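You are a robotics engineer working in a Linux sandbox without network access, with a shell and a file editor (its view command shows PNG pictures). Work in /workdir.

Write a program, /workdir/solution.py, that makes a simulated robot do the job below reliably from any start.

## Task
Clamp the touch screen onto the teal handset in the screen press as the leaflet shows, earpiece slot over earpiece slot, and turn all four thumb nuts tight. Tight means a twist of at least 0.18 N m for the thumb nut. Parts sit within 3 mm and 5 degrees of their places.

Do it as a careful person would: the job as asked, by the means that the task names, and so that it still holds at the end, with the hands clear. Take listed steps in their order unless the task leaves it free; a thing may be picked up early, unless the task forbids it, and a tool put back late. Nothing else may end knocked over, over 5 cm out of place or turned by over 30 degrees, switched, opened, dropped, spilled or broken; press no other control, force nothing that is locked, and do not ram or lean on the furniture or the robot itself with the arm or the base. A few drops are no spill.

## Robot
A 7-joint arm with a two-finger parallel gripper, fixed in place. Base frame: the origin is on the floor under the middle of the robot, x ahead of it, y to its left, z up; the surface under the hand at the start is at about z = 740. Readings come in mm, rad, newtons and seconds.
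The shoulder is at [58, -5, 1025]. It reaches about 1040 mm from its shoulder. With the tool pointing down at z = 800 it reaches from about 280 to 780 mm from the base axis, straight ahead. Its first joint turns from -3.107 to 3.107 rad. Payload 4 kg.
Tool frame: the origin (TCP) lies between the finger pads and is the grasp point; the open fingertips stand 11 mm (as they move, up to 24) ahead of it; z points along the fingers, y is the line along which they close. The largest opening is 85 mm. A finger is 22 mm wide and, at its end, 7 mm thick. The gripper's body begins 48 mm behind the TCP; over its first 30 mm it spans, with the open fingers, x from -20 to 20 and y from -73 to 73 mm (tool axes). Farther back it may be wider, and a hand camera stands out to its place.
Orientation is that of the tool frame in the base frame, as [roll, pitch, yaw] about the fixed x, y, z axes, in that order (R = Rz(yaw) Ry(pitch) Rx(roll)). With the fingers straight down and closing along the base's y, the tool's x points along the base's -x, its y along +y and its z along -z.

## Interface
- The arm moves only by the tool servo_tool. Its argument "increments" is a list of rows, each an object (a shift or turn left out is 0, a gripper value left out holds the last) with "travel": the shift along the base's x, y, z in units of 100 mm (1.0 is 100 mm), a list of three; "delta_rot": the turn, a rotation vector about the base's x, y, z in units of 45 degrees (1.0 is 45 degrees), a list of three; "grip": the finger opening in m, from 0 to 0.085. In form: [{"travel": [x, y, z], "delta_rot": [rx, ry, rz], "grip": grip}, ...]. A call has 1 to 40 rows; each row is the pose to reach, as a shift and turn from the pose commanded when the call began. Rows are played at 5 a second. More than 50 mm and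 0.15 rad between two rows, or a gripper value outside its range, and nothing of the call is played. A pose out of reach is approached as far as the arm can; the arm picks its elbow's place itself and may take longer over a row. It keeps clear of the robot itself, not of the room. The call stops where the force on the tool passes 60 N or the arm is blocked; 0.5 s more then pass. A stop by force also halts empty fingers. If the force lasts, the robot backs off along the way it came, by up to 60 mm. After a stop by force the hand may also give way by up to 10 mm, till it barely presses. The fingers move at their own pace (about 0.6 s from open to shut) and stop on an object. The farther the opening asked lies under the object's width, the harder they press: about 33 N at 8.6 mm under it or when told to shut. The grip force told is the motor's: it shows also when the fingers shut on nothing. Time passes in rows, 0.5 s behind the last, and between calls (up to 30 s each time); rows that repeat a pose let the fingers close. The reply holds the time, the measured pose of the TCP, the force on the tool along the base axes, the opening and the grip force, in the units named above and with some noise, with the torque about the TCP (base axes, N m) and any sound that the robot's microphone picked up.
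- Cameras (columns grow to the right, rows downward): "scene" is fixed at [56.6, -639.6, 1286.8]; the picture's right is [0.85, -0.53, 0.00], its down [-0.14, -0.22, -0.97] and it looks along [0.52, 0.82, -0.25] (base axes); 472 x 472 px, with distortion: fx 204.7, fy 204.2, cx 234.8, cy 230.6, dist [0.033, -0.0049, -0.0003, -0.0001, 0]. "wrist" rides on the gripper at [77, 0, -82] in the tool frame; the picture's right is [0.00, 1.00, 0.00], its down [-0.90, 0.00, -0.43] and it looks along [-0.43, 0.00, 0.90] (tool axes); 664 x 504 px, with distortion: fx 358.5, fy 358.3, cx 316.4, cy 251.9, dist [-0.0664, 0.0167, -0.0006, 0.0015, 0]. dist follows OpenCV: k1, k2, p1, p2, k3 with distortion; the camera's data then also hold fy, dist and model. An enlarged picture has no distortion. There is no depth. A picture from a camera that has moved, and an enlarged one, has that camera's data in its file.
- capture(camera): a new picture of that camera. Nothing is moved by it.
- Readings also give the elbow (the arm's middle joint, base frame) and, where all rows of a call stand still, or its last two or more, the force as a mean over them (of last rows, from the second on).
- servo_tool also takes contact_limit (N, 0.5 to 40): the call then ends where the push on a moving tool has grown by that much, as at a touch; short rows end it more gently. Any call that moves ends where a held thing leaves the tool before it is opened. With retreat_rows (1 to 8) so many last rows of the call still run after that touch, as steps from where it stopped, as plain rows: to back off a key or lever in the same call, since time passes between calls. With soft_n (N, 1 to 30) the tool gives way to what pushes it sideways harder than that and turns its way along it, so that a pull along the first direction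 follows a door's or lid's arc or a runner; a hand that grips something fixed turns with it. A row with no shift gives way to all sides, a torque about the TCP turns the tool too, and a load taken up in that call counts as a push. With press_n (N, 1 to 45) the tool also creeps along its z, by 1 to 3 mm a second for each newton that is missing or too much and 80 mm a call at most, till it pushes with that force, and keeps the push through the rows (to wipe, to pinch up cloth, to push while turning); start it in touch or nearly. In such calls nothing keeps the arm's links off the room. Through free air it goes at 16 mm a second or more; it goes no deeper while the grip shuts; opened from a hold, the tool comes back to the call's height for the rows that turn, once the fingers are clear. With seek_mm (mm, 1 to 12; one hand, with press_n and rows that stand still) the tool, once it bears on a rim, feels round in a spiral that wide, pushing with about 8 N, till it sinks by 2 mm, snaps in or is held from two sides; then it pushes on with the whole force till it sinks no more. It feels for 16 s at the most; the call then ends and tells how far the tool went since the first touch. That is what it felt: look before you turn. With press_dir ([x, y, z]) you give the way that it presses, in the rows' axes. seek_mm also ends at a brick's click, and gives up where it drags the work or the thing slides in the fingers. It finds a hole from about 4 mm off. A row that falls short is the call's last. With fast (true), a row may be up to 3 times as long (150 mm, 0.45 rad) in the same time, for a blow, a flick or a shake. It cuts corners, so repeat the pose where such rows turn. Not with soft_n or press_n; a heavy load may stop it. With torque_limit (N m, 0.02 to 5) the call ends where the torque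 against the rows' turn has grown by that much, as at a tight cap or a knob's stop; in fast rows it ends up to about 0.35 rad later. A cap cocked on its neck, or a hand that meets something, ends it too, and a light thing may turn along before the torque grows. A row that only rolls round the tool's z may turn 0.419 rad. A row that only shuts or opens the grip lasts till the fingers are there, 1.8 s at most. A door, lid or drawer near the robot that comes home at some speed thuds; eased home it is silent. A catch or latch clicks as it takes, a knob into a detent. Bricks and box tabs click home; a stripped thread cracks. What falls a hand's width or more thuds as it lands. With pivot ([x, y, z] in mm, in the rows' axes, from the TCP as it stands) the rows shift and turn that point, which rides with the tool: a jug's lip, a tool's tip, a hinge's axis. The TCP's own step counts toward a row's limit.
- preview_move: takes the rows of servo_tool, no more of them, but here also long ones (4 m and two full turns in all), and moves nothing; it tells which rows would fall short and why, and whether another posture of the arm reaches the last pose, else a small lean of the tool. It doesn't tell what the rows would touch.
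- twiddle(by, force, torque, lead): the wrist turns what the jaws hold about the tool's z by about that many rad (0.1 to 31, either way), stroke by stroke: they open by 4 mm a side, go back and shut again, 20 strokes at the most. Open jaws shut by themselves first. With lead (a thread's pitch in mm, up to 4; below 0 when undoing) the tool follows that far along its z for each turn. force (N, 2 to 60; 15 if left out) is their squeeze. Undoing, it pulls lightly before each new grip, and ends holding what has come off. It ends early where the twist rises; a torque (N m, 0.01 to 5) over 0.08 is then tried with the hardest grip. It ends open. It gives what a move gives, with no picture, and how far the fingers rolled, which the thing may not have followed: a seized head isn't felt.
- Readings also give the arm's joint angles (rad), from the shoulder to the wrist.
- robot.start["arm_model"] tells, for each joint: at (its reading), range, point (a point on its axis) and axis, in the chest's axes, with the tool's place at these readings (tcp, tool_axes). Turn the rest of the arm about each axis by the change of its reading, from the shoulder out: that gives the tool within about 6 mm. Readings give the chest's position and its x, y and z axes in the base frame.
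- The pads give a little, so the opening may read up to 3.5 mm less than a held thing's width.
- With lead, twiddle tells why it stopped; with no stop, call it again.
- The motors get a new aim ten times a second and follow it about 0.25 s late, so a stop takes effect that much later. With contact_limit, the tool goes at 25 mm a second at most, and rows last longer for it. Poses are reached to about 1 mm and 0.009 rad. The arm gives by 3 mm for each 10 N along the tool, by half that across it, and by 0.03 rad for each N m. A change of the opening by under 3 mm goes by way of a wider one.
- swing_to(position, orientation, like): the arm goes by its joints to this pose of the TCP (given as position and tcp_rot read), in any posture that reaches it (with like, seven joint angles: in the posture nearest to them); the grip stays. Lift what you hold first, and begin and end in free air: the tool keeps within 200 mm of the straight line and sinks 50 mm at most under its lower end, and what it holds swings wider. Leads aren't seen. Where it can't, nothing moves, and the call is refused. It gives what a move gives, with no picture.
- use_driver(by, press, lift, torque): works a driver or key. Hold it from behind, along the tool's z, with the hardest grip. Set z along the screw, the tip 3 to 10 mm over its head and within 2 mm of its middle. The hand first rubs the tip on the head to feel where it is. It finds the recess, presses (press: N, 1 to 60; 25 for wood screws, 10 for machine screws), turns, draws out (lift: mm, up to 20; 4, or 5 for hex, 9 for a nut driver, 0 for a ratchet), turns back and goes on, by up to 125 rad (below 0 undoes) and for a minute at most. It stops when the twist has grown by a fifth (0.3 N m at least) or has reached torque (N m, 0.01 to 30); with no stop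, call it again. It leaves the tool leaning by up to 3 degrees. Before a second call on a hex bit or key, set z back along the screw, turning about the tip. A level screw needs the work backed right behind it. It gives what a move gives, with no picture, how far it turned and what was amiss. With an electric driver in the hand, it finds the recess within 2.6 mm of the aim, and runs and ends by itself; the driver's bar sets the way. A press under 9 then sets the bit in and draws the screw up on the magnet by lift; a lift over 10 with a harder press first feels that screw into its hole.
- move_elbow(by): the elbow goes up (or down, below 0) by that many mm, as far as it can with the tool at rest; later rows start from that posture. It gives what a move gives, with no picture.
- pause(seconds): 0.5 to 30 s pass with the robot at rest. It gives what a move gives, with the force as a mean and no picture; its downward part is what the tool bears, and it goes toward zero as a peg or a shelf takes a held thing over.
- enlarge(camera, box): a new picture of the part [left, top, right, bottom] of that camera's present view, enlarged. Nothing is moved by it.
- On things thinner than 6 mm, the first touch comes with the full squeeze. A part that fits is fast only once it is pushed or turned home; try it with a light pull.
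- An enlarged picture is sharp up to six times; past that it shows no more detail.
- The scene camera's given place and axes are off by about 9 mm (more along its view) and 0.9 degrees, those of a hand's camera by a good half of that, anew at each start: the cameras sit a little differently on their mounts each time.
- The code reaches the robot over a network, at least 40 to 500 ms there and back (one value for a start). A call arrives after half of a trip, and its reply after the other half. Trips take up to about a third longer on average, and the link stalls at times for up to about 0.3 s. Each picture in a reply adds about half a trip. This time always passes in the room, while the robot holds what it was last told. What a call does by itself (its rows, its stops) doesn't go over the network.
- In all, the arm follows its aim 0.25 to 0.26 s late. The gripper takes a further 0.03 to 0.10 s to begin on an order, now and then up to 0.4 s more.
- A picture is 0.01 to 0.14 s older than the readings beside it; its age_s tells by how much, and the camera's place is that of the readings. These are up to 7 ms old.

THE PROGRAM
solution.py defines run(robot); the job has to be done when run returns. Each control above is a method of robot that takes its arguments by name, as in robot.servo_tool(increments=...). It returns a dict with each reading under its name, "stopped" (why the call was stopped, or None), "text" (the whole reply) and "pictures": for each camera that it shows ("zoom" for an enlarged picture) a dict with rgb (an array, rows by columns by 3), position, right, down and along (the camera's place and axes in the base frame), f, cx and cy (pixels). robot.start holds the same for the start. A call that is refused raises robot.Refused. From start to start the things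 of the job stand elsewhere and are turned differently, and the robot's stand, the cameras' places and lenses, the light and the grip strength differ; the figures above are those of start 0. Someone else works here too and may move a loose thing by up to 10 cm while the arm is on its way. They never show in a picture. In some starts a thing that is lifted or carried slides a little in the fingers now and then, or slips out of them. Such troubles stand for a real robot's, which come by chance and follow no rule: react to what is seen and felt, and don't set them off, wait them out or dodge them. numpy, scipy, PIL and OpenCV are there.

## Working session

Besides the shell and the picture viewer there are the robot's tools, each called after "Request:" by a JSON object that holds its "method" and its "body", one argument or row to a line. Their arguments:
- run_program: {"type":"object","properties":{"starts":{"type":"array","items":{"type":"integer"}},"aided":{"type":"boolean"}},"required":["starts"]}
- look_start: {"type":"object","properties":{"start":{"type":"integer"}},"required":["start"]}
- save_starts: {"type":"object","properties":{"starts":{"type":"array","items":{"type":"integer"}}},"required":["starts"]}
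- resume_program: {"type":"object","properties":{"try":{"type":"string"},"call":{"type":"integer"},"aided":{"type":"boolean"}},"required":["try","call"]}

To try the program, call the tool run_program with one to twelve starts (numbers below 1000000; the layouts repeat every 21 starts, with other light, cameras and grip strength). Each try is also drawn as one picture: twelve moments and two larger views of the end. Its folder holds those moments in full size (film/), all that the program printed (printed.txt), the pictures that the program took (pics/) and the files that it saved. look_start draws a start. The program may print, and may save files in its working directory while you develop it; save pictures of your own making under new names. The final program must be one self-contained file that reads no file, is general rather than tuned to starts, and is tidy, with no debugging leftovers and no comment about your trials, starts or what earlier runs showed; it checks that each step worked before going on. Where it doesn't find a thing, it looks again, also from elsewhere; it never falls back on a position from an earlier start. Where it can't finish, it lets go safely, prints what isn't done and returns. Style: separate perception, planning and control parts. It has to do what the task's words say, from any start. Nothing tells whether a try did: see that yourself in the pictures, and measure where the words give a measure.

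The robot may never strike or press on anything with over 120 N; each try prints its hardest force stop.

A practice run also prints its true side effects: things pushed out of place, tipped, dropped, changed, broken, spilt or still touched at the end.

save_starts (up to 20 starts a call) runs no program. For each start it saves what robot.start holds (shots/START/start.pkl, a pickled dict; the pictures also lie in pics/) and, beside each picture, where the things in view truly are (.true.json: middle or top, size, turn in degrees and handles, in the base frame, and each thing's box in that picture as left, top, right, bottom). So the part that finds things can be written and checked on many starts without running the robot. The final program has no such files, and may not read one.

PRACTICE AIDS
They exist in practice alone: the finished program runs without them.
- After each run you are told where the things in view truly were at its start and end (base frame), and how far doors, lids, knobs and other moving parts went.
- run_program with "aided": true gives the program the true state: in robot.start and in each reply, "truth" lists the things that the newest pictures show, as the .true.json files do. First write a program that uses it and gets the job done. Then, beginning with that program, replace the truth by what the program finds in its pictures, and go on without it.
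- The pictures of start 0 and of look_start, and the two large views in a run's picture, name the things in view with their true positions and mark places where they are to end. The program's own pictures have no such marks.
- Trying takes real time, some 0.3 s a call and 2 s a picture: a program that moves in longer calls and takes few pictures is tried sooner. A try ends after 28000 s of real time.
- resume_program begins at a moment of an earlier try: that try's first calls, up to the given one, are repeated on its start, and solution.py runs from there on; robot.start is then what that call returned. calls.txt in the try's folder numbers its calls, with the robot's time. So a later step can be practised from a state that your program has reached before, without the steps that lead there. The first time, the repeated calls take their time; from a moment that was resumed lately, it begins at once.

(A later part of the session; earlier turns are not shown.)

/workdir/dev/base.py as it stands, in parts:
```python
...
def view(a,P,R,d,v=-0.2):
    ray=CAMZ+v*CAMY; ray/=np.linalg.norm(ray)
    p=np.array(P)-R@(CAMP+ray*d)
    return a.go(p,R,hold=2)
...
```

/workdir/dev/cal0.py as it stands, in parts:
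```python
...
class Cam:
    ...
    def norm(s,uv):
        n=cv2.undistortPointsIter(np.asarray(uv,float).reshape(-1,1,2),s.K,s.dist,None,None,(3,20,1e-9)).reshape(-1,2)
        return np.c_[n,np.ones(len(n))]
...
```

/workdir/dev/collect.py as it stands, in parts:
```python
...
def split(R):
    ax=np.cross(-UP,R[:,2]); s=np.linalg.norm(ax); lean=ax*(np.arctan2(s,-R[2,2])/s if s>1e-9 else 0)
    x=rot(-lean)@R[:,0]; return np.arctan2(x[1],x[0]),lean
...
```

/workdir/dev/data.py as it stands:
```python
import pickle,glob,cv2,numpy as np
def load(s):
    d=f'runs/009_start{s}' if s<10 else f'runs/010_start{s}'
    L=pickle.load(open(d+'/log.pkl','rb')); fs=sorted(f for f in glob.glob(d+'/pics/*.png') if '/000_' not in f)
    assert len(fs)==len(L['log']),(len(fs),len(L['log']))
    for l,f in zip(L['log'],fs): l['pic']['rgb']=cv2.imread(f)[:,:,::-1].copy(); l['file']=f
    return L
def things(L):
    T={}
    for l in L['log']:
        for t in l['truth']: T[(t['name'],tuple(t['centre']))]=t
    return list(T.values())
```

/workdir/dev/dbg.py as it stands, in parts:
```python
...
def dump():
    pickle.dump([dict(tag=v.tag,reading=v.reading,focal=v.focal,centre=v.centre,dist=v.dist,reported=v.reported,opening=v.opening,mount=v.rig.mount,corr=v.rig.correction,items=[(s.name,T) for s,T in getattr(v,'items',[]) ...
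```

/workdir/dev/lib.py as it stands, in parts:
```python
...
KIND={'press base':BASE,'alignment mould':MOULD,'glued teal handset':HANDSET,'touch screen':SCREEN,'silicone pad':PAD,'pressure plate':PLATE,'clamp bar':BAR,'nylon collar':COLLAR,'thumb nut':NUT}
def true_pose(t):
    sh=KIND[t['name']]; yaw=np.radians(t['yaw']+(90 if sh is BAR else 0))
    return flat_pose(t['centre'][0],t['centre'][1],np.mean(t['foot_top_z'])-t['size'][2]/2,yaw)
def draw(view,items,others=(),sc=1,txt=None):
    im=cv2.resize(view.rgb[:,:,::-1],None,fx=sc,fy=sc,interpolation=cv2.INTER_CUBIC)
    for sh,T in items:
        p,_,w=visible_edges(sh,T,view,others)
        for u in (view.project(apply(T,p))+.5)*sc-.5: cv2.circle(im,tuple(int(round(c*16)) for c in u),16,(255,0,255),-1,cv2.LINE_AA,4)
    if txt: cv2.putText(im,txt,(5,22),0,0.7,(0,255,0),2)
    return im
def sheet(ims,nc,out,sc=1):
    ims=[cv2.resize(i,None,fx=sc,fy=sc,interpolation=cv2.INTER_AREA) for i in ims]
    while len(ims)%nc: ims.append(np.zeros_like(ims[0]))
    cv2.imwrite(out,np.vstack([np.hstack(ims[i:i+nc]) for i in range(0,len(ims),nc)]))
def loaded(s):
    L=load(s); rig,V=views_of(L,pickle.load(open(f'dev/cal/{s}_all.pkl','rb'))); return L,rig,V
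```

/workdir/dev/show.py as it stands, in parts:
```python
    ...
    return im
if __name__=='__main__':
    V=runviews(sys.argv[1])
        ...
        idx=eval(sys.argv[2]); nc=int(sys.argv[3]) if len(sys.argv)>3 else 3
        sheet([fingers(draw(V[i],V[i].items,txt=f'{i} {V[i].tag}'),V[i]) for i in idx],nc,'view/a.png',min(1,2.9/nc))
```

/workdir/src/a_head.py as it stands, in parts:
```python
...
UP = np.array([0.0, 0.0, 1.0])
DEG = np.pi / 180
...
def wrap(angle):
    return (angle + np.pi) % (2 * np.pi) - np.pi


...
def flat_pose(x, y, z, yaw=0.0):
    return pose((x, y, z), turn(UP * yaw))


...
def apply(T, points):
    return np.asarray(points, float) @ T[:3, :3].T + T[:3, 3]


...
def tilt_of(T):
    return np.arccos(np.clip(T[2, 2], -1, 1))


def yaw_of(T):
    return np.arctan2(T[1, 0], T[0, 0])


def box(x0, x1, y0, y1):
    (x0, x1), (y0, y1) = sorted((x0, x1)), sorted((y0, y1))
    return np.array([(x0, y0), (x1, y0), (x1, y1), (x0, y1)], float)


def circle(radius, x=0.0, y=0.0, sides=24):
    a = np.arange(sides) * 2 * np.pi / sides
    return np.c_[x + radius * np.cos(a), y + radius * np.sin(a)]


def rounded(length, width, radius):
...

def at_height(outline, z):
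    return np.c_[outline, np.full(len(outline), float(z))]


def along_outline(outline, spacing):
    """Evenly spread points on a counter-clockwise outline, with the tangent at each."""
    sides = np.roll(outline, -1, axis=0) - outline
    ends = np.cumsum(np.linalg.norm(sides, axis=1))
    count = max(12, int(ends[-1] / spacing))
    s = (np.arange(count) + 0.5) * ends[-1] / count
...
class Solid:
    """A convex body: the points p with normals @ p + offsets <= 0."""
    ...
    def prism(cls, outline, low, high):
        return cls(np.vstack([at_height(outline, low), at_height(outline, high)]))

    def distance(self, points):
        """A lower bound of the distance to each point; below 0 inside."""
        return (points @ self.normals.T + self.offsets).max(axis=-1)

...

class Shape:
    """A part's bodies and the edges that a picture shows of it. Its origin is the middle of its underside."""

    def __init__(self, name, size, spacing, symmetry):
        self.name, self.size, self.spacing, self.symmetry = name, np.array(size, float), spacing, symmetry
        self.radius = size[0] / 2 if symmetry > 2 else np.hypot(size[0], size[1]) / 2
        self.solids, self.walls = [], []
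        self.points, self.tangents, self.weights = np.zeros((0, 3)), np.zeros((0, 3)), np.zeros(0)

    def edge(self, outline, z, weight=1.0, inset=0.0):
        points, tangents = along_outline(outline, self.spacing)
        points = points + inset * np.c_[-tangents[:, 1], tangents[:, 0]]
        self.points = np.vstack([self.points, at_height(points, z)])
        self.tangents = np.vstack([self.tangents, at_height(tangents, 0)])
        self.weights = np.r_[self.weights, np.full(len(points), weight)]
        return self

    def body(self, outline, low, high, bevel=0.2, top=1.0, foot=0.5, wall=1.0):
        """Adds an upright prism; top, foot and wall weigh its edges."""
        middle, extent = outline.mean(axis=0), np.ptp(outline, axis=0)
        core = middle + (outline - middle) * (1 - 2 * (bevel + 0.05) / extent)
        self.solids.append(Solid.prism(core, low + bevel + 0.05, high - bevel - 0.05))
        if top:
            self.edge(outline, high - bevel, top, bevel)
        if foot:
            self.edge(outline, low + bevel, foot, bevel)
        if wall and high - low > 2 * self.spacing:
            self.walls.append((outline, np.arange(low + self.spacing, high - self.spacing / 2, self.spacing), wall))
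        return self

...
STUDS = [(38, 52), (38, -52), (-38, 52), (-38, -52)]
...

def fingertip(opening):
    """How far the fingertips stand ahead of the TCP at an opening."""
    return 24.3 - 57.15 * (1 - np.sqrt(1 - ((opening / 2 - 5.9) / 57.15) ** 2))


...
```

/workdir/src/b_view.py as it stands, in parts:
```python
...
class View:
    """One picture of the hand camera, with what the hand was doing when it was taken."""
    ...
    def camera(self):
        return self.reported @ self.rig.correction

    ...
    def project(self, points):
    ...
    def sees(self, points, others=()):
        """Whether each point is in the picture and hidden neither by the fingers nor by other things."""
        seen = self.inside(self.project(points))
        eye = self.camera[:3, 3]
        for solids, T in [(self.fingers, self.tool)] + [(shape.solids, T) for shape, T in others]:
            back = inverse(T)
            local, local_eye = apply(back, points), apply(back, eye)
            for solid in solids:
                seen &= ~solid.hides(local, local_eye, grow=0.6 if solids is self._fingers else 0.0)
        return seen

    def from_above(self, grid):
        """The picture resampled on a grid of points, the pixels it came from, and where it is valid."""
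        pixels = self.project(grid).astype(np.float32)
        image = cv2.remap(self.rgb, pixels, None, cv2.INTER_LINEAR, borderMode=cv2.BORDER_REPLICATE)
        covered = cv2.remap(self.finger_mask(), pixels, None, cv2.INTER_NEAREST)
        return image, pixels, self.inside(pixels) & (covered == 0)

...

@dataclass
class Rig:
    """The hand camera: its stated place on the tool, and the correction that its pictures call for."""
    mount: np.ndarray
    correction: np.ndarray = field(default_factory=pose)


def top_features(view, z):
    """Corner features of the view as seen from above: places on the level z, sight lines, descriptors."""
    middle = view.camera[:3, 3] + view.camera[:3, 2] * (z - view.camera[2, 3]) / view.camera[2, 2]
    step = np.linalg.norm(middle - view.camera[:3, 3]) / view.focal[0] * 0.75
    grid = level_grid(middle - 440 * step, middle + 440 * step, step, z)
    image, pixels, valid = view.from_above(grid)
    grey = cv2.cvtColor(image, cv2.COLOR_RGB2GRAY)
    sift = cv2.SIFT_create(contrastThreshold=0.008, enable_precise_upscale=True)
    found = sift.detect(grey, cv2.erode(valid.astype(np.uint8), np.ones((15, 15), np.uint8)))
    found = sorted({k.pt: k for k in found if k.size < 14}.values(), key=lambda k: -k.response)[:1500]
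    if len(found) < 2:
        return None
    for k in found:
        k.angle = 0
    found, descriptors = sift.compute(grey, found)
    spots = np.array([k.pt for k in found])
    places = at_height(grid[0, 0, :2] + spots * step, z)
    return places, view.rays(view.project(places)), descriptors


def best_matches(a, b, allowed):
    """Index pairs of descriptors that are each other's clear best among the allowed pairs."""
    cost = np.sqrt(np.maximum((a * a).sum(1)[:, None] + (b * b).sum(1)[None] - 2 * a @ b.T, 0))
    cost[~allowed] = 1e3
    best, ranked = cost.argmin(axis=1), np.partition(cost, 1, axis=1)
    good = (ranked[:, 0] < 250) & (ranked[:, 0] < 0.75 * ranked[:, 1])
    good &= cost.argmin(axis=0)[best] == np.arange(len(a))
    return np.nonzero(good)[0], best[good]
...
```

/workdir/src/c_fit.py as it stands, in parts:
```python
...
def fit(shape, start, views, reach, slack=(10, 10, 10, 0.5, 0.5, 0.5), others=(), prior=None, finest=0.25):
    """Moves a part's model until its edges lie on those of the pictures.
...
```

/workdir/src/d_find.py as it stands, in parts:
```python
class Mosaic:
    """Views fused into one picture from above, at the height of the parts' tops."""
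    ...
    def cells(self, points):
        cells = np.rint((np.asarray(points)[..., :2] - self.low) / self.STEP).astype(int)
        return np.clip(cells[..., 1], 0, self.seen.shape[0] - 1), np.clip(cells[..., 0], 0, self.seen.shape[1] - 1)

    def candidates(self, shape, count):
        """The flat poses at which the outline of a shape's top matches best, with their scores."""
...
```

View /workdir/runs/013_start2/film.png

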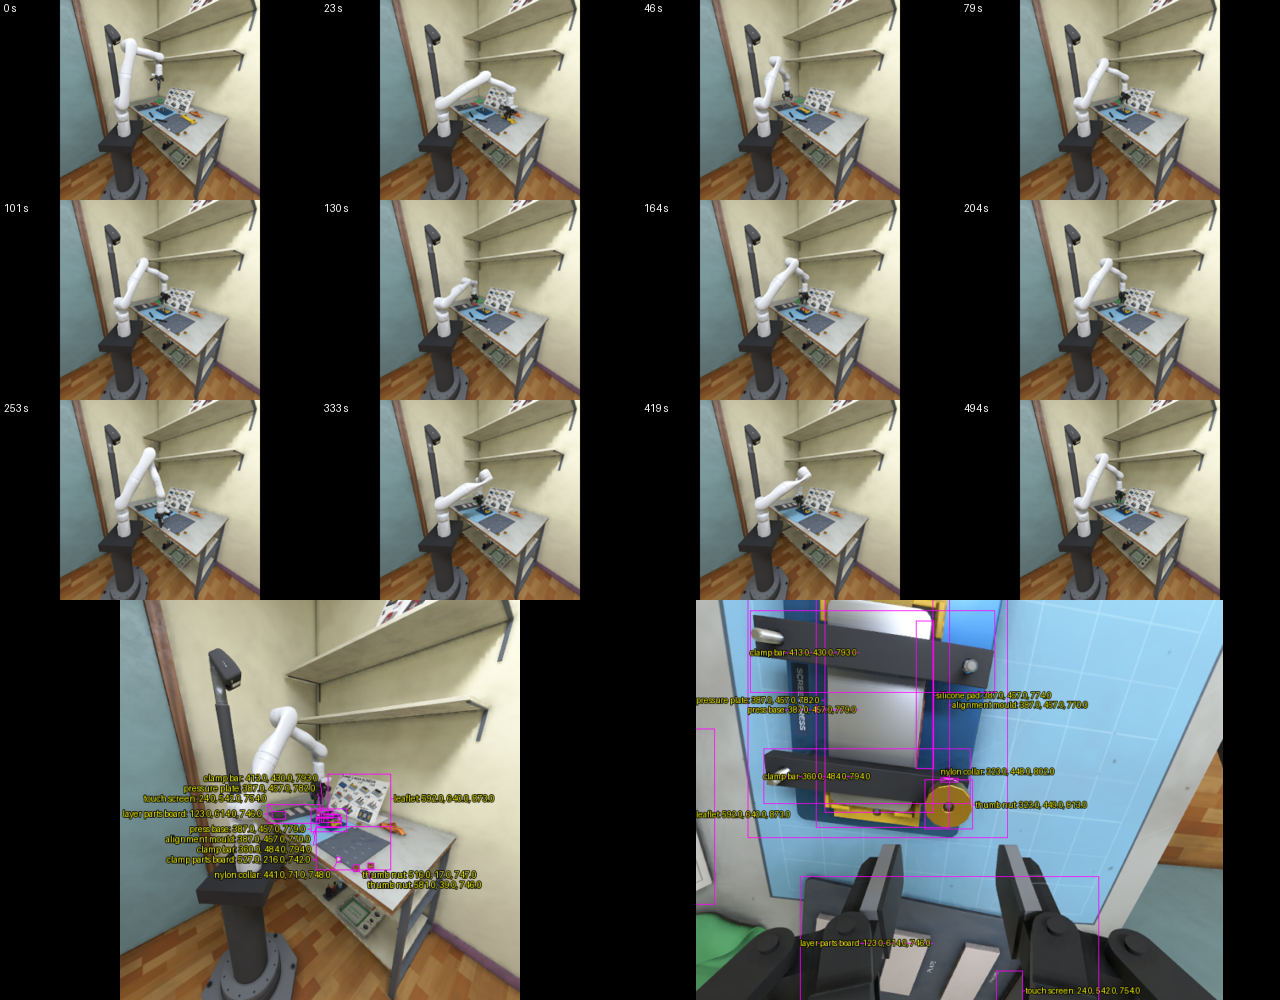

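```bash
cd /workdir && python3 - <<'E'
s=open('src/a_head.py').read()
s=s.replace('''def at_height(outline, z):
    return np.c_[outline, np.full(len(outline), float(z))]
''','''def at_height(outline, z):
    return np.c_[outline, np.full(len(outline), float(z))]


def patch(outline, spacing):
    """A grid of points over the bounding box of an outline."""
    axes = [np.linspace(low, high, int((high - low) / spacing) + 2) for low, high in zip(outline.min(0), outline.max(0))]
    return np.array(list(itertools.product(*axes)))
''')
s=s.replace('''class Shape:
    """A part's bodies and the edges that a picture shows of it. Its origin is the middle of its underside."""

    def __init__(self, name, size, spacing, symmetry):
        self.name, self.size, self.spacing, self.symmetry = name, np.array(size, float), spacing, symmetry
        self.radius = size[0] / 2 if symmetry > 2 else np.hypot(size[0], size[1]) / 2
        self.solids, self.walls = [], []
        self.points, self.tangents, self.weights = np.zeros((0, 3)), np.zeros((0, 3)), np.zeros(0)
''','''@dataclass
class Tint:
    """A range of colours: hue in degrees, saturation up to 1, value up to 255."""
    hue: tuple = (0, 360)
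    saturation: tuple = (0, 1)
    value: tuple = (0, 255)

    def holds(self, colours):
        h, s, v = cv2.cvtColor(np.float32(colours).reshape(-1, 1, 3), cv2.COLOR_RGB2HSV).reshape(-1, 3).T
        return (((h - self.hue[0]) % 360 <= self.hue[1] - self.hue[0]) & (self.saturation[0] <= s)
                & (s <= self.saturation[1]) & (self.value[0] <= v) & (v <= self.value[1]))


class Shape:
    """A kind of part: its bodies, the edges and colours that a picture shows of it, and how it is gripped.

    The origin is the middle of its underside. The fingers close along its y, across grip_width,
    with their tips at grip_height over the underside.
    """

    def __init__(self, name, size, spacing, symmetry, grip_height=1.5, grip_width=None):
        self.name, self.size, self.spacing, self.symmetry = name, np.array(size, float), spacing, symmetry
        self.grip_height, self.grip_width = grip_height, grip_width or size[1]
        self.round = symmetry > 2
        self.radius = size[0] / 2 if self.round else np.hypot(size[0], size[1]) / 2
        self.solids, self.walls, self.marks = [], [], []
        self.points, self.tangents, self.weights = np.zeros((0, 3)), np.zeros((0, 3)), np.zeros(0)
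        self.corners, self.skin = np.zeros((0, 3)), np.zeros((0, 3))

    def mark(self, spots, *tints):
        """Spots on the top that have one of these tints."""
        self.marks.append((at_height(spots, self.size[2]), tints))
        return self
''')
s=s.replace('''        self.solids.append(Solid.prism(core, low + bevel + 0.05, high - bevel - 0.05))
''','''        self.solids.append(Solid.prism(core, low + bevel + 0.05, high - bevel - 0.05))
        self.corners = np.vstack([self.corners, at_height(outline, low), at_height(outline, high)])
        face = patch(outline, 6)
        face = face[self.solids[-1].distance(at_height(face, (low + high) / 2)) < 0]
        self.skin = np.vstack([self.skin, at_height(np.vstack([face, along_outline(outline, 3)[0]]), high)])
''')
a=s.index('STUDS = '); b=s.index('def fingertip')
s=s[:a]+'''STUDS = [(38, 52), (-38, -52), (-38, 52), (38, -52)]
STUD_TOP = 78.0
LAYER = rounded(126, 58, 7)
FACE = patch(box(-45, 52, -20, 20), 7)
SLOT = box(-57.7, -53.7, -11.5, 11.5)
LENS = circle(3, -55.5, 17)
COPPER = patch(box(-46, -34.5, -18, 0.5), 3)

BLUE = Tint((195, 230), (0.5, 1))
YELLOW = Tint((30, 68), (0.35, 1), (60, 255))
ORANGE = Tint((10, 48), (0.28, 1), (60, 255))
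RED = Tint((-15, 20), (0.4, 1))
GREY = Tint(saturation=(0, 0.25), value=(72, 255))
DARK = Tint(value=(0, 72))
STEEL = Tint(saturation=(0, 0.3), value=(0, 125))
WHITE = Tint(saturation=(0, 0.22), value=(115, 255))
GLARE = Tint(value=(235, 255))


def base_shape():
    """The press base. Its label lies towards -y; the earpiece is to lie towards -x."""
    shape = Shape("base", (200, 140, 16), 3.0, 2).body(rounded(200, 140, 8), 0, 16, bevel=0.5)
    for x, y in STUDS:
        shape.body(circle(3, x, y), 16, STUD_TOP - 2, top=0, foot=0).edge(circle(2, x, y), STUD_TOP, 0.5)
    for x in (-78, 78):
        shape.body(circle(3, x, 0), 16, 21.5, top=0, foot=0.5)
    shape.mark(patch(box(-90, 90, -60, 60), 14), BLUE)
    return shape.mark(patch(box(-22, 22, -63, -56.5), 3), Tint(saturation=(0, 0.45)))


def mould_shape():
    shape = Shape("mould", (174, 70, 8), 2.5, 2, grip_width=44).body(box(-50, 50, -22, 22), 0, 8)
    for sx in (-1, 1):
        shape.body(box(sx * 50, sx * 86.8, -34.8, 34.8), 0, 8).edge(circle(3.7, sx * 78, 0), 8, 2.0)
        for sy in (-1, 1):
            shape.body(box(sx * 50, sx * 68.2, sy * 29.7, sy * 34.8), 8, 28, top=0.4, foot=0, wall=0.5)
            shape.body(box(sx * 63.3, sx * 68.2, sy * 16.5, sy * 29.7), 8, 28, top=0.4, foot=0, wall=0.5)
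    return shape.mark(patch(box(-50, 50, -16, 16), 8), YELLOW)


def layer_shape(name, thickness, symmetry, grip_height):
    return Shape(name, (126, 58, thickness), 2.5, symmetry, grip_height).body(LAYER, 0, thickness)


BASE = base_shape()
MOULD = mould_shape()
HANDSET = (layer_shape("handset", 7, 1, 0.0).edge(SLOT, 7).edge(LENS, 7)
           .edge(box(-25, 37, -19.5, 19.5), 7).edge(box(-49, -31.5, -21, 3.5), 7)
           .mark(FACE, GREY, DARK, ORANGE).mark(COPPER, ORANGE))
SCREEN = (layer_shape("screen", 3, 1, -3.0).edge(SLOT, 3, 2.0).edge(LENS, 3)
          .mark(FACE, DARK).mark(patch(box(-56.2, -55.2, -9, 9), 2), GREY))
PAD = layer_shape("pad", 6, 2, 0.0).mark(FACE, RED)
PLATE = layer_shape("plate", 10, 2, 1.5).mark(FACE, GREY).mark(COPPER, GREY).mark(-COPPER, GREY)
BAR = (Shape("bar", (128, 20, 12), 2.0, 2, 2.0).body(box(-64, 64, -10, 10), 0, 12)
       .edge(circle(3.9, -52, 0), 12, 3.0).edge(circle(3.9, 52, 0), 12, 3.0).mark(patch(box(-44, 44, -6, 6), 5), STEEL))
COLLAR = (Shape("collar", (18, 18, 9), 0.8, 360).body(circle(9, sides=36), 0, 9).edge(circle(3.7), 9, 1.5)
          .mark(circle(6.4), WHITE))
NUT = (Shape("nut", (28, 28, 13), 1.0, 12, 2.0, 27.2).body(circle(14, sides=12), 0, 13).edge(circle(3.4), 13, 1.5)
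       .mark(circle(9), YELLOW, GLARE))


@dataclass(eq=False)
class Part:
    shape: Shape
    T: np.ndarray

    @property
    def middle(self):
        return apply(self.T, UP * self.shape.size[2] / 2)

    @property
    def corners(self):
        return apply(self.T, self.shape.corners)

    @property
    def skin(self):
        return apply(self.T, self.shape.skin)


'''+s[b:]
open('src/a_head.py','w').write(s)

s=open('src/b_view.py').read()
s=s.replace("[(shape.solids, T) for shape, T in others]","[(part.shape.solids, part.T) for part in others]")
s=s.replace('''    def from_above(self, grid):''','''    def colours(self, points):
        columns, rows = np.rint(self.project(points)).astype(int).T
        return self.rgb[rows, columns]

    def from_above(self, grid):''')
open('src/b_view.py','w').write(s)
E
cat > src/e_know.py <<'E'


def share_of(tints, colours):
    return np.any([tint.holds(colours) for tint in tints], axis=0).mean()


def likeness(shape, T, views, others=()):
    """The share of a part's spots that show its colours, for the mark that fits worst."""
    shares = []
    for spots, tints in shape.marks:
        spots = apply(T, spots)
        colours = np.vstack([view.colours(spots[view.sees(spots, others)]) for view in views])
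        if len(colours) > 4:
            shares.append(share_of(tints, colours))
    return min(shares, default=0.0)


def best_views(part, views, count):
    """The views that show a part whole, from near and from above."""
    def merit(view):
        sight = view.camera[:3, 3] - part.middle
        return view.sees(part.corners).mean() ** 3 * sight[2] ** 2 / np.linalg.norm(sight) ** 3

    ranked = sorted(((merit(view), k) for k, view in enumerate(views)), reverse=True)
    return [views[k] for score, k in ranked[:count] if score > 0.15 * ranked[0][0]]
E
cat > dev/tknow.py <<'E'
from lib import *
for s in map(int,sys.argv[1:]):
    L,rig,V=loaded(s); M=Mosaic.__new__(Mosaic); M.__dict__=pickle.load(open(f'/tmp/mos{s}.pkl','rb'))
    TH=[t for t in things(L) if t['name'] in KIND]; out=[]
    for sh in (BASE,MOULD,HANDSET,SCREEN,PAD,PLATE,BAR,COLLAR,NUT):
        for k,(T,sc) in enumerate(M.candidates(sh,25 if sh.round else 8)):
            sp,ti=sh.marks[0]; c=share_of(ti,M.colour[M.cells(apply(T,sp))])
            tr=[t for t in TH if KIND[t['name']] is sh and np.linalg.norm(T[:2,3]-t['centre'][:2])<8]
            if c<0.2 and not tr: continue
            vs=best_views(Part(sh,T),V[:12],5); best=[]
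            for fl in ([0,np.pi] if len(sh.marks)>1 and sh is not PLATE else [0]):
                f=fit(sh,T@flat_pose(0,0,0,fl),vs,5,(6,6,10,.15,.15,.2),finest=0.6); best.append((likeness(sh,f.T,vs),f.support,f))
            best.sort(key=lambda b:-b[0]-b[1]); l,su,f=best[0]
            d=(f.T[:3,3]-true_pose(tr[0])[:3,3]).tolist()+[wrap(yaw_of(f.T)-yaw_of(true_pose(tr[0])))/DEG,tr[0]['tilt']] if tr else None
            out.append((s,sh.name,k,sc,c,l,su,best[-1][:2],f.T[:3,3],tilt_of(f.T)/DEG,len(vs),d))
    pickle.dump(out,open(f'/tmp/know{s}.pkl','wb'))
E
export OMP_NUM_THREADS=1; time (python3 dev/tknow.py 0 1 2 3 4 5 6 7 8 9 & python3 dev/tknow.py 10 11 12 13 14 15 16 17 18 19; wait)
cat > dev/tknow2.py <<'E'
from lib import *
O=sum((pickle.load(open(f'/tmp/know{s}.pkl','rb')) for s in range(20)),[])
for n in 'base mould handset screen pad plate bar collar nut'.split():
    T=[o for o in O if o[1]==n and o[-1]]; F=[o for o in O if o[1]==n and not o[-1]]
    a=np.array([o[2:7] for o in T]); d=np.array([o[-1] for o in T])
    print('%-8s'%n,len(T),'rank<=',a[:,0].max(),'min sc,c,l,sup',a.min(0)[1:],'med',np.median(a,0)[1:],'|d|max',np.abs(d).max(0)[:4],'views>=',min(o[-2] for o in T),'flip l,sup max',np.array([o[7] for o in T]).max(0))
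    for o in sorted(F,key=lambda o:-o[6]*min(1,o[5]*2))[:4]: print('      false',o[0],o[2],np.array(o[3:7]),o[8],'%.0f'%o[9],o[10])
E
python3 dev/tknow2.py
```

```text
base     20 rank<= 0.0 min sc,c,l,sup [0.58 0.93 0.55 0.51] med [0.62 0.95 0.82 0.61] |d|max [1.15 1.14 1.32 0.53] views>= 2 flip l,sup max [0.12 0.68]
      false 10 5 [0.36 0.81 0.48 0.25] [503.33 493.11 741.76] 1 4
      false 2 4 [0.39 0.74 0.33 0.24] [415.32 428.61 739.38] 3 4
      false 8 6 [0.34 0.5  0.52 0.16] [374.52 348.61 742.23] 4 2
      false 19 4 [0.36 0.69 0.07 0.23] [420.4  501.22 737.18] 2 5
mould    20 rank<= 0.0 min sc,c,l,sup [0.38 1.   1.   0.44] med [0.49 1.   1.   0.53] |d|max [  1.78   1.31   2.21 179.98] views>= 2 flip l,sup max [1.   0.58]
      false 16 5 [0.22 1.   1.   0.25] [618.43 360.8  745.69] 1 4
      false 19 6 [0.23 0.99 0.93 0.24] [548.04 359.73 742.59] 4 4
      false 13 6 [0.23 1.   1.   0.23] [618.73 432.04 746.73] 2 4
      false 4 7 [0.22 1.   0.99 0.23] [745.65 403.64 744.75] 7 1
handset  20 rank<= 0.0 min sc,c,l,sup [0.6  0.97 0.99 0.69] med [0.62 1.   1.   0.74] |d|max [1.12 1.29 1.15 0.55] views>= 2 flip l,sup max [0.   0.56]
      false 3 5 [0.29 1.   1.   0.3 ] [298.55 373.83 746.9 ] 15 3
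      false 0 6 [0.26 1.   1.   0.29] [ 756.78 -270.57  753.21] 6 1
      false 17 6 [0.28 0.98 0.98 0.29] [550.93 372.58 750.53] 10 4
      false 17 5 [0.28 0.99 0.99 0.27] [542.98 363.18 748.69] 9 4
screen   20 rank<= 1.0 min sc,c,l,sup [0.57 1.   0.92 0.55] med [0.6  1.   1.   0.64] |d|max [0.96 1.05 1.23 0.71] views>= 2 flip l,sup max [0.33 0.53]
      false 7 0 [0.64 0.5  0.47 0.67] [110.87 651.92 757.28] 0 4
      false 17 0 [0.65 0.38 0.47 0.66] [147.11 541.4  757.25] 1 2
      false 3 0 [0.64 0.49 0.49 0.62] [162.29 607.57 757.73] 0 3
      false 6 0 [0.67 0.48 0.5  0.61] [174.71 588.25 756.56] 1 3
pad      20 rank<= 1.0 min sc,c,l,sup [0.68 1.   1.   0.56] med [0.73 1.   1.   0.67] |d|max [  1.42   1.14   3.06 180.  ] views>= 2 flip l,sup max [1.   0.76]
      false 0 4 [0.48 0.8  0.8  0.45] [659.37 644.58 752.32] 6 1
      false 16 4 [0.44 0.8  0.73 0.44] [242.03 761.36 752.52] 1 4
      false 3 6 [0.43 0.8  0.73 0.43] [254.08 751.38 751.04] 6 3
      false 15 6 [0.43 0.73 0.72 0.42] [252.94 682.51 754.46] 2 4
plate    20 rank<= 3.0 min sc,c,l,sup [0.54 1.   0.96 0.64] med [0.6  1.   1.   0.71] |d|max [  2.91   1.42   4.37 179.99] views>= 2 flip l,sup max [1.   0.75]
      false 11 7 [0.39 0.87 0.64 0.4 ] [309.61 578.7  753.05] 2 5
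      false 5 4 [0.47 0.5  0.41 0.41] [596.51 560.88 748.76] 3 3
      false 5 6 [0.43 0.51 0.47 0.34] [581.99 581.09 751.79] 11 4
      false 19 4 [0.46 0.46 0.39 0.41] [611.63 543.22 751.69] 14 3
bar      40 rank<= 1.0 min sc,c,l,sup [0.44 1.   0.8  0.43] med [0.53 1.   1.   0.64] |d|max [  3.07   4.53   1.91 179.99] views>= 1 flip l,sup max [1.  0.8]
      false 11 2 [0.4  0.99 1.   0.46] [314.75 348.31 740.15] 1 3
      false 9 6 [0.33 1.   1.   0.45] [507.65 298.5  737.42] 11 3
      false 18 3 [0.35 1.   1.   0.44] [264.56 288.34 741.17] 1 2
      false 0 2 [0.4  1.   1.   0.41] [616.42 613.71 755.25] 18 2
collar   80 rank<= 11.0 min sc,c,l,sup [0.38 0.96 0.78 0.3 ] med [0.6  1.   1.   0.67] |d|max [  2.32   2.18   2.65 175.55] views>= 2 flip l,sup max [1.   0.76]
      false 19 12 [0.32 0.83 0.88 0.38] [713.6  709.21 748.67] 10 1
      false 0 12 [0.34 0.33 0.5  0.35] [918.37 365.33 736.44] 4 2
      false 0 10 [0.34 0.58 0.62 0.33] [533.34 -79.4  740.12] 6 1
      false 12 22 [0.25 0.67 0.67 0.33] [729.5  682.87 744.67] 10 1
nut      80 rank<= 3.0 min sc,c,l,sup [0.43 0.54 0.91 0.45] med [0.65 1.   1.   0.65] |d|max [  3.79   3.07   5.7  179.76] views>= 1 flip l,sup max [1.   0.76]
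      false 7 24 [0.23 0.5  0.85 0.37] [564.54 819.83 742.1 ] 2 1
      false 16 4 [0.38 0.33 0.5  0.35] [621.13 245.39 741.87] 16 4
      false 14 16 [0.24 1.   1.   0.33] [707.6  -36.57 745.79] 23 4
      false 19 11 [0.27 0.71 0.95 0.32] [536.53 404.48 741.37] 19 4
real	3m57.548s
user	7m41.731s
sys	0m3.678s
```

```bash
cd /workdir && cat > dev/tround.py <<'E'
from lib import *
import os
if not os.path.exists('/tmp/round.pkl'):
    D=[]
    for s in range(20):
        L,rig,V=loaded(s)
        for a,b in zip(V[15::2],V[16::2]):
            if KIND[a.thing['name']].round: D.append((s,a.thing,[a.__dict__|{'rig':(rig.mount,rig.correction)},b.__dict__|{'rig':(rig.mount,rig.correction)}]))
    pickle.dump(D,open('/tmp/round.pkl','wb'))
def mk(d):
    v=View.__new__(View); v.__dict__=dict(d); v.rig=Rig(*d['rig']); return v
D=[(s,t,[mk(d) for d in ds]) for s,t,ds in pickle.load(open('/tmp/round.pkl','rb'))]
if __name__=='__main__':
    ims=[]
    for s,t,vs in D[::7]:
        sh=KIND[t['name']]; f=fit(sh,true_pose(t),vs,2); v=vs[0]
        c=v.project(apply(f.T,UP*5)).astype(int); im=draw(v,[(sh,f.T)]); r=150; im=cv2.copyMakeBorder(im,r,r,r,r,0)[c[1]:c[1]+2*r,c[0]:c[0]+2*r]
        im=cv2.resize(im,None,fx=1.4,fy=1.4,interpolation=cv2.INTER_CUBIC); cv2.putText(im,'%d z%.1f t%.1f/%d s%.2f'%(s,f.T[2,3],tilt_of(f.T)/DEG,t['tilt'],f.support),(5,20),0,.6,(0,255,0),2); ims.append(im)
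    sheet(ims[:20],5,'view/a.png')
E
export OMP_NUM_THREADS=1; python3 dev/tround.py
```

```text
(no output)
```

View /workdir/view/a.png

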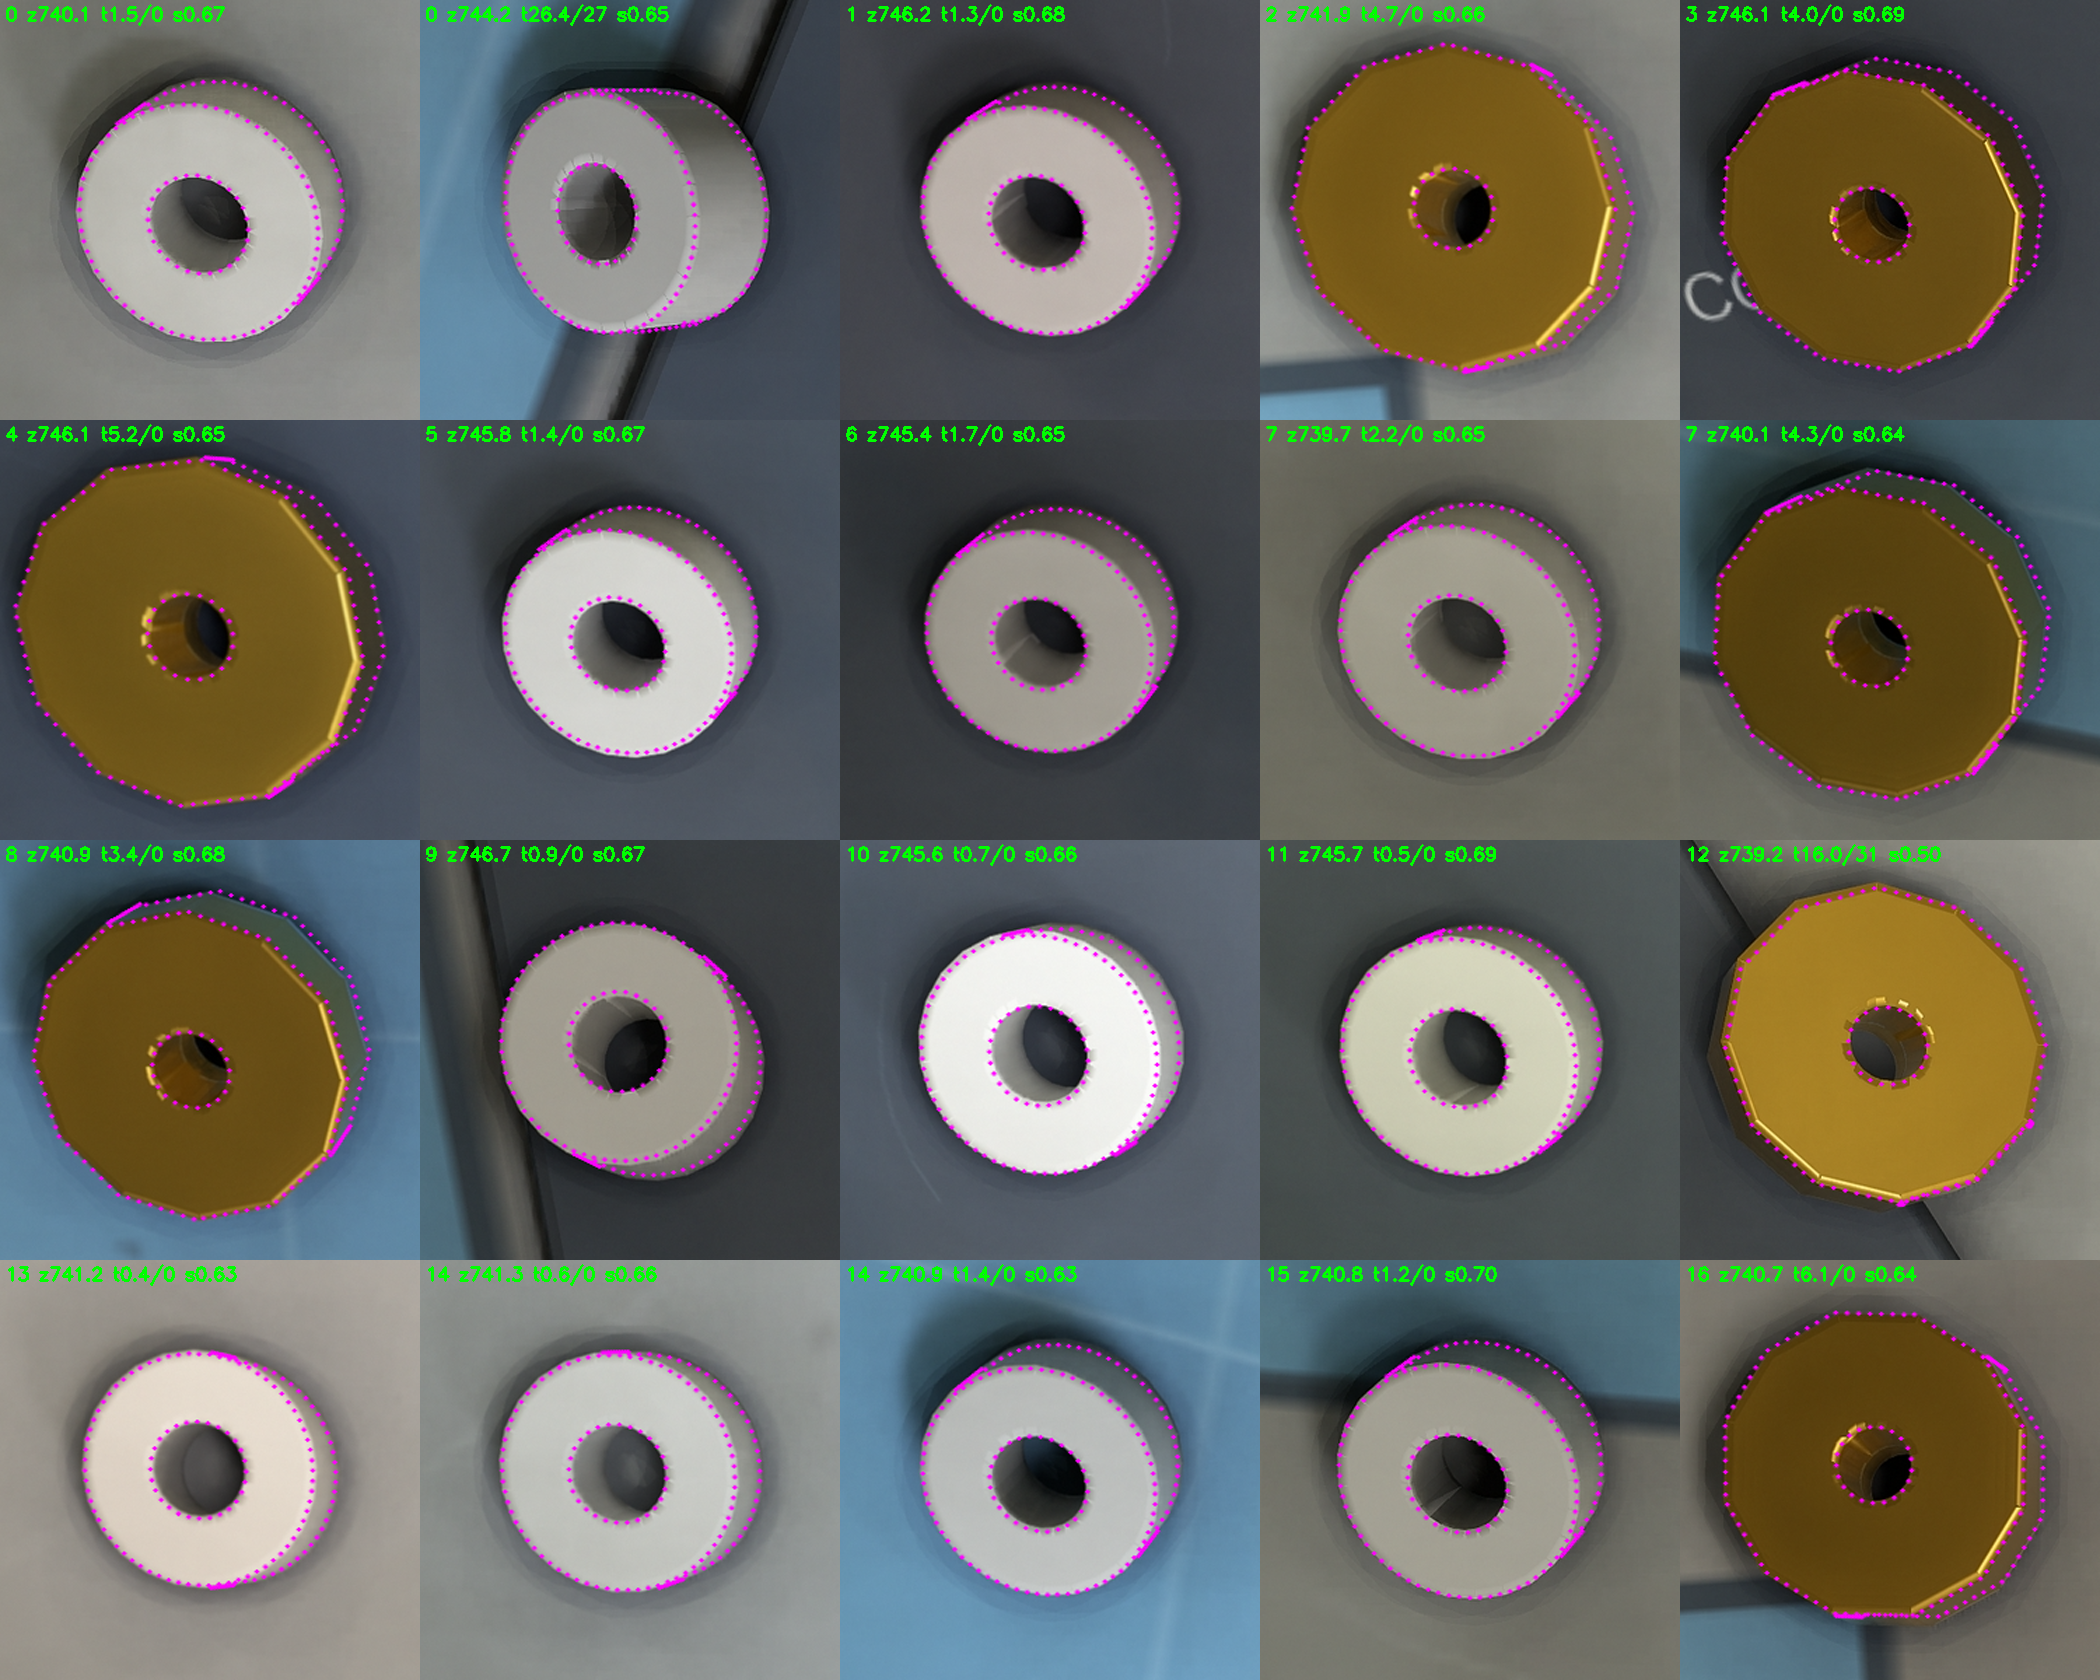

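```bash
cd /workdir && cat > dev/tround2.py <<'E'
from tround import *
def nut(r=14,h=13,b=.2,hole=3.4,foot=.5,hw=1.5,sides=12,sp=1.0): return Shape("nut",(28,28,h),sp,12).body(circle(r,sides=sides),0,h,bevel=b,foot=foot).edge(circle(hole),h,hw)
name=sys.argv[1]; F=[(s,t,v) for s,t,v in D if name in t['name'] and t['tilt']==0][::2]
for kw in eval(sys.argv[2]):
    sh=nut(**kw); R=[]
    for s,t,vs in F:
        T=true_pose(t); z=round((T[2,3]-740)/5)*5+740
        f=fit(sh,T,vs,1.5); g=fit(sh,f.T,vs[:1],0.5,(3,3,3,.01,.01,.1),prior=flat_pose(*f.T[:3,3],yaw_of(f.T)))
        R.append((f.T[2,3]-z,tilt_of(f.T)/DEG,f.support,g.T[2,3]-z))
    R=np.array(R); print(kw,len(R),'dz %.2f±%.2f tilt %.1f max %.1f sup %.3f  single dz %.2f±%.2f'%(R[:,0].mean(),R[:,0].std(),R[:,1].mean(),R[:,1].max(),R[:,2].mean(),R[:,3].mean(),R[:,3].std()),flush=True)
E
export OMP_NUM_THREADS=1; python3 dev/tround2.py nut "[dict(r=r,b=b) for r in (14,14.2,14.5) for b in (.2,.5,.8)]+[dict(h=12),dict(h=12,r=14.2,b=.4),dict(hole=3.1),dict(hole=3.7),dict(foot=0)]" > /tmp/a.txt & python3 dev/tround2.py collar "[dict(r=r,b=b,h=9,hole=3.7,sides=36,sp=.8) for r in (8.8,9,9.2) for b in (.1,.2,.4)]+[dict(r=9,h=h,hole=o,sides=36,sp=.8) for h,o in ((8,3.7),(9,3.5),(9,3.9),(10,3.7))]" > /tmp/b.txt; wait; cat /tmp/a.txt /tmp/b.txt; python3 -c "
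import sys; sys.path.insert(0,'dev')
from tround import *
print([t for s,t,v in D if 'nut' in t['name']][0]); print([t for s,t,v in D if 'collar' in t['name']][0])"
```

```text
{'r': 14, 'b': 0.2} 32 dz 0.97±0.56 tilt 3.8 max 6.4 sup 0.659  single dz 1.70±0.73
{'r': 14, 'b': 0.5} 32 dz 1.79±0.58 tilt 3.6 max 7.5 sup 0.642  single dz 3.07±0.82
{'r': 14, 'b': 0.8} 32 dz 2.17±0.67 tilt 4.5 max 7.8 sup 0.573  single dz 6.57±1.17
{'r': 14.2, 'b': 0.2} 32 dz 0.62±0.54 tilt 2.0 max 4.6 sup 0.652  single dz -0.51±0.72
{'r': 14.2, 'b': 0.5} 32 dz 1.55±0.52 tilt 3.6 max 5.6 sup 0.629  single dz 2.74±1.39
{'r': 14.2, 'b': 0.8} 32 dz 2.13±0.61 tilt 3.4 max 6.4 sup 0.605  single dz 4.84±0.75
{'r': 14.5, 'b': 0.2} 32 dz 0.24±0.68 tilt 4.6 max 8.2 sup 0.547  single dz -4.00±0.62
{'r': 14.5, 'b': 0.5} 32 dz 0.80±0.53 tilt 2.1 max 5.2 sup 0.625  single dz 0.22±0.72
{'r': 14.5, 'b': 0.8} 32 dz 1.81±0.52 tilt 3.7 max 7.3 sup 0.602  single dz 3.24±1.63
{'h': 12} 32 dz 2.09±0.55 tilt 3.1 max 6.1 sup 0.668  single dz 2.79±0.73
{'h': 12, 'r': 14.2, 'b': 0.4} 32 dz 2.25±0.61 tilt 2.9 max 4.7 sup 0.651  single dz 2.97±1.05
{'hole': 3.1} 32 dz 1.02±0.52 tilt 4.1 max 6.3 sup 0.660  single dz 2.02±0.81
{'hole': 3.7} 32 dz 1.18±0.48 tilt 4.0 max 6.5 sup 0.625  single dz 1.10±1.19
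{'foot': 0} 32 dz 0.96±0.55 tilt 3.6 max 7.4 sup 0.693  single dz 2.18±0.65
{'r': 8.8, 'b': 0.1, 'h': 9, 'hole': 3.7, 'sides': 36, 'sp': 0.8} 38 dz 0.83±0.46 tilt 2.8 max 5.8 sup 0.601  single dz 4.89±0.47
{'r': 8.8, 'b': 0.2, 'h': 9, 'hole': 3.7, 'sides': 36, 'sp': 0.8} 38 dz 1.04±0.46 tilt 5.1 max 8.4 sup 0.537  single dz 6.36±0.54
{'r': 8.8, 'b': 0.4, 'h': 9, 'hole': 3.7, 'sides': 36, 'sp': 0.8} 38 dz 1.22±0.49 tilt 8.7 max 12.5 sup 0.466  single dz 8.74±0.83
{'r': 9, 'b': 0.1, 'h': 9, 'hole': 3.7, 'sides': 36, 'sp': 0.8} 38 dz 0.63±0.46 tilt 0.7 max 1.3 sup 0.730  single dz 1.42±0.47
{'r': 9, 'b': 0.2, 'h': 9, 'hole': 3.7, 'sides': 36, 'sp': 0.8} 38 dz 0.77±0.46 tilt 1.1 max 2.2 sup 0.674  single dz 3.00±0.49
{'r': 9, 'b': 0.4, 'h': 9, 'hole': 3.7, 'sides': 36, 'sp': 0.8} 38 dz 1.05±0.51 tilt 3.7 max 7.1 sup 0.527  single dz 6.24±0.61
{'r': 9.2, 'b': 0.1, 'h': 9, 'hole': 3.7, 'sides': 36, 'sp': 0.8} 38 dz 0.50±0.46 tilt 1.1 max 2.5 sup 0.713  single dz -2.01±0.48
{'r': 9.2, 'b': 0.2, 'h': 9, 'hole': 3.7, 'sides': 36, 'sp': 0.8} 38 dz 0.63±0.47 tilt 0.5 max 1.0 sup 0.730  single dz -0.33±0.48
{'r': 9.2, 'b': 0.4, 'h': 9, 'hole': 3.7, 'sides': 36, 'sp': 0.8} 38 dz 0.88±0.47 tilt 1.4 max 2.5 sup 0.646  single dz 3.26±0.49
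{'r': 9, 'h': 8, 'hole': 3.7, 'sides': 36, 'sp': 0.8} 38 dz 1.75±0.46 tilt 1.3 max 2.7 sup 0.657  single dz 4.37±0.49
{'r': 9, 'h': 9, 'hole': 3.5, 'sides': 36, 'sp': 0.8} 38 dz 0.75±0.46 tilt 1.5 max 2.7 sup 0.701  single dz 3.54±0.43
{'r': 9, 'h': 9, 'hole': 3.9, 'sides': 36, 'sp': 0.8} 38 dz 0.94±0.44 tilt 1.1 max 2.2 sup 0.593  single dz 2.97±0.53
{'r': 9, 'h': 10, 'hole': 3.7, 'sides': 36, 'sp': 0.8} 38 dz -0.16±0.46 tilt 1.2 max 2.4 sup 0.683  single dz 1.58±0.47
{'name': 'thumb nut', 'centre': [529.0, -81.0, 746.0], 'size': [28.0, 28.0, 13.0], 'yaw': 172.0, 'tilt': 0, 'foot_top_z': [740.0, 753.0]}
{'name': 'nylon collar', 'centre': [415.0, -132.0, 744.0], 'size': [18.0, 18.0, 9.0], 'yaw': -102.0, 'tilt': 0, 'foot_top_z': [740.0, 749.0]}
```

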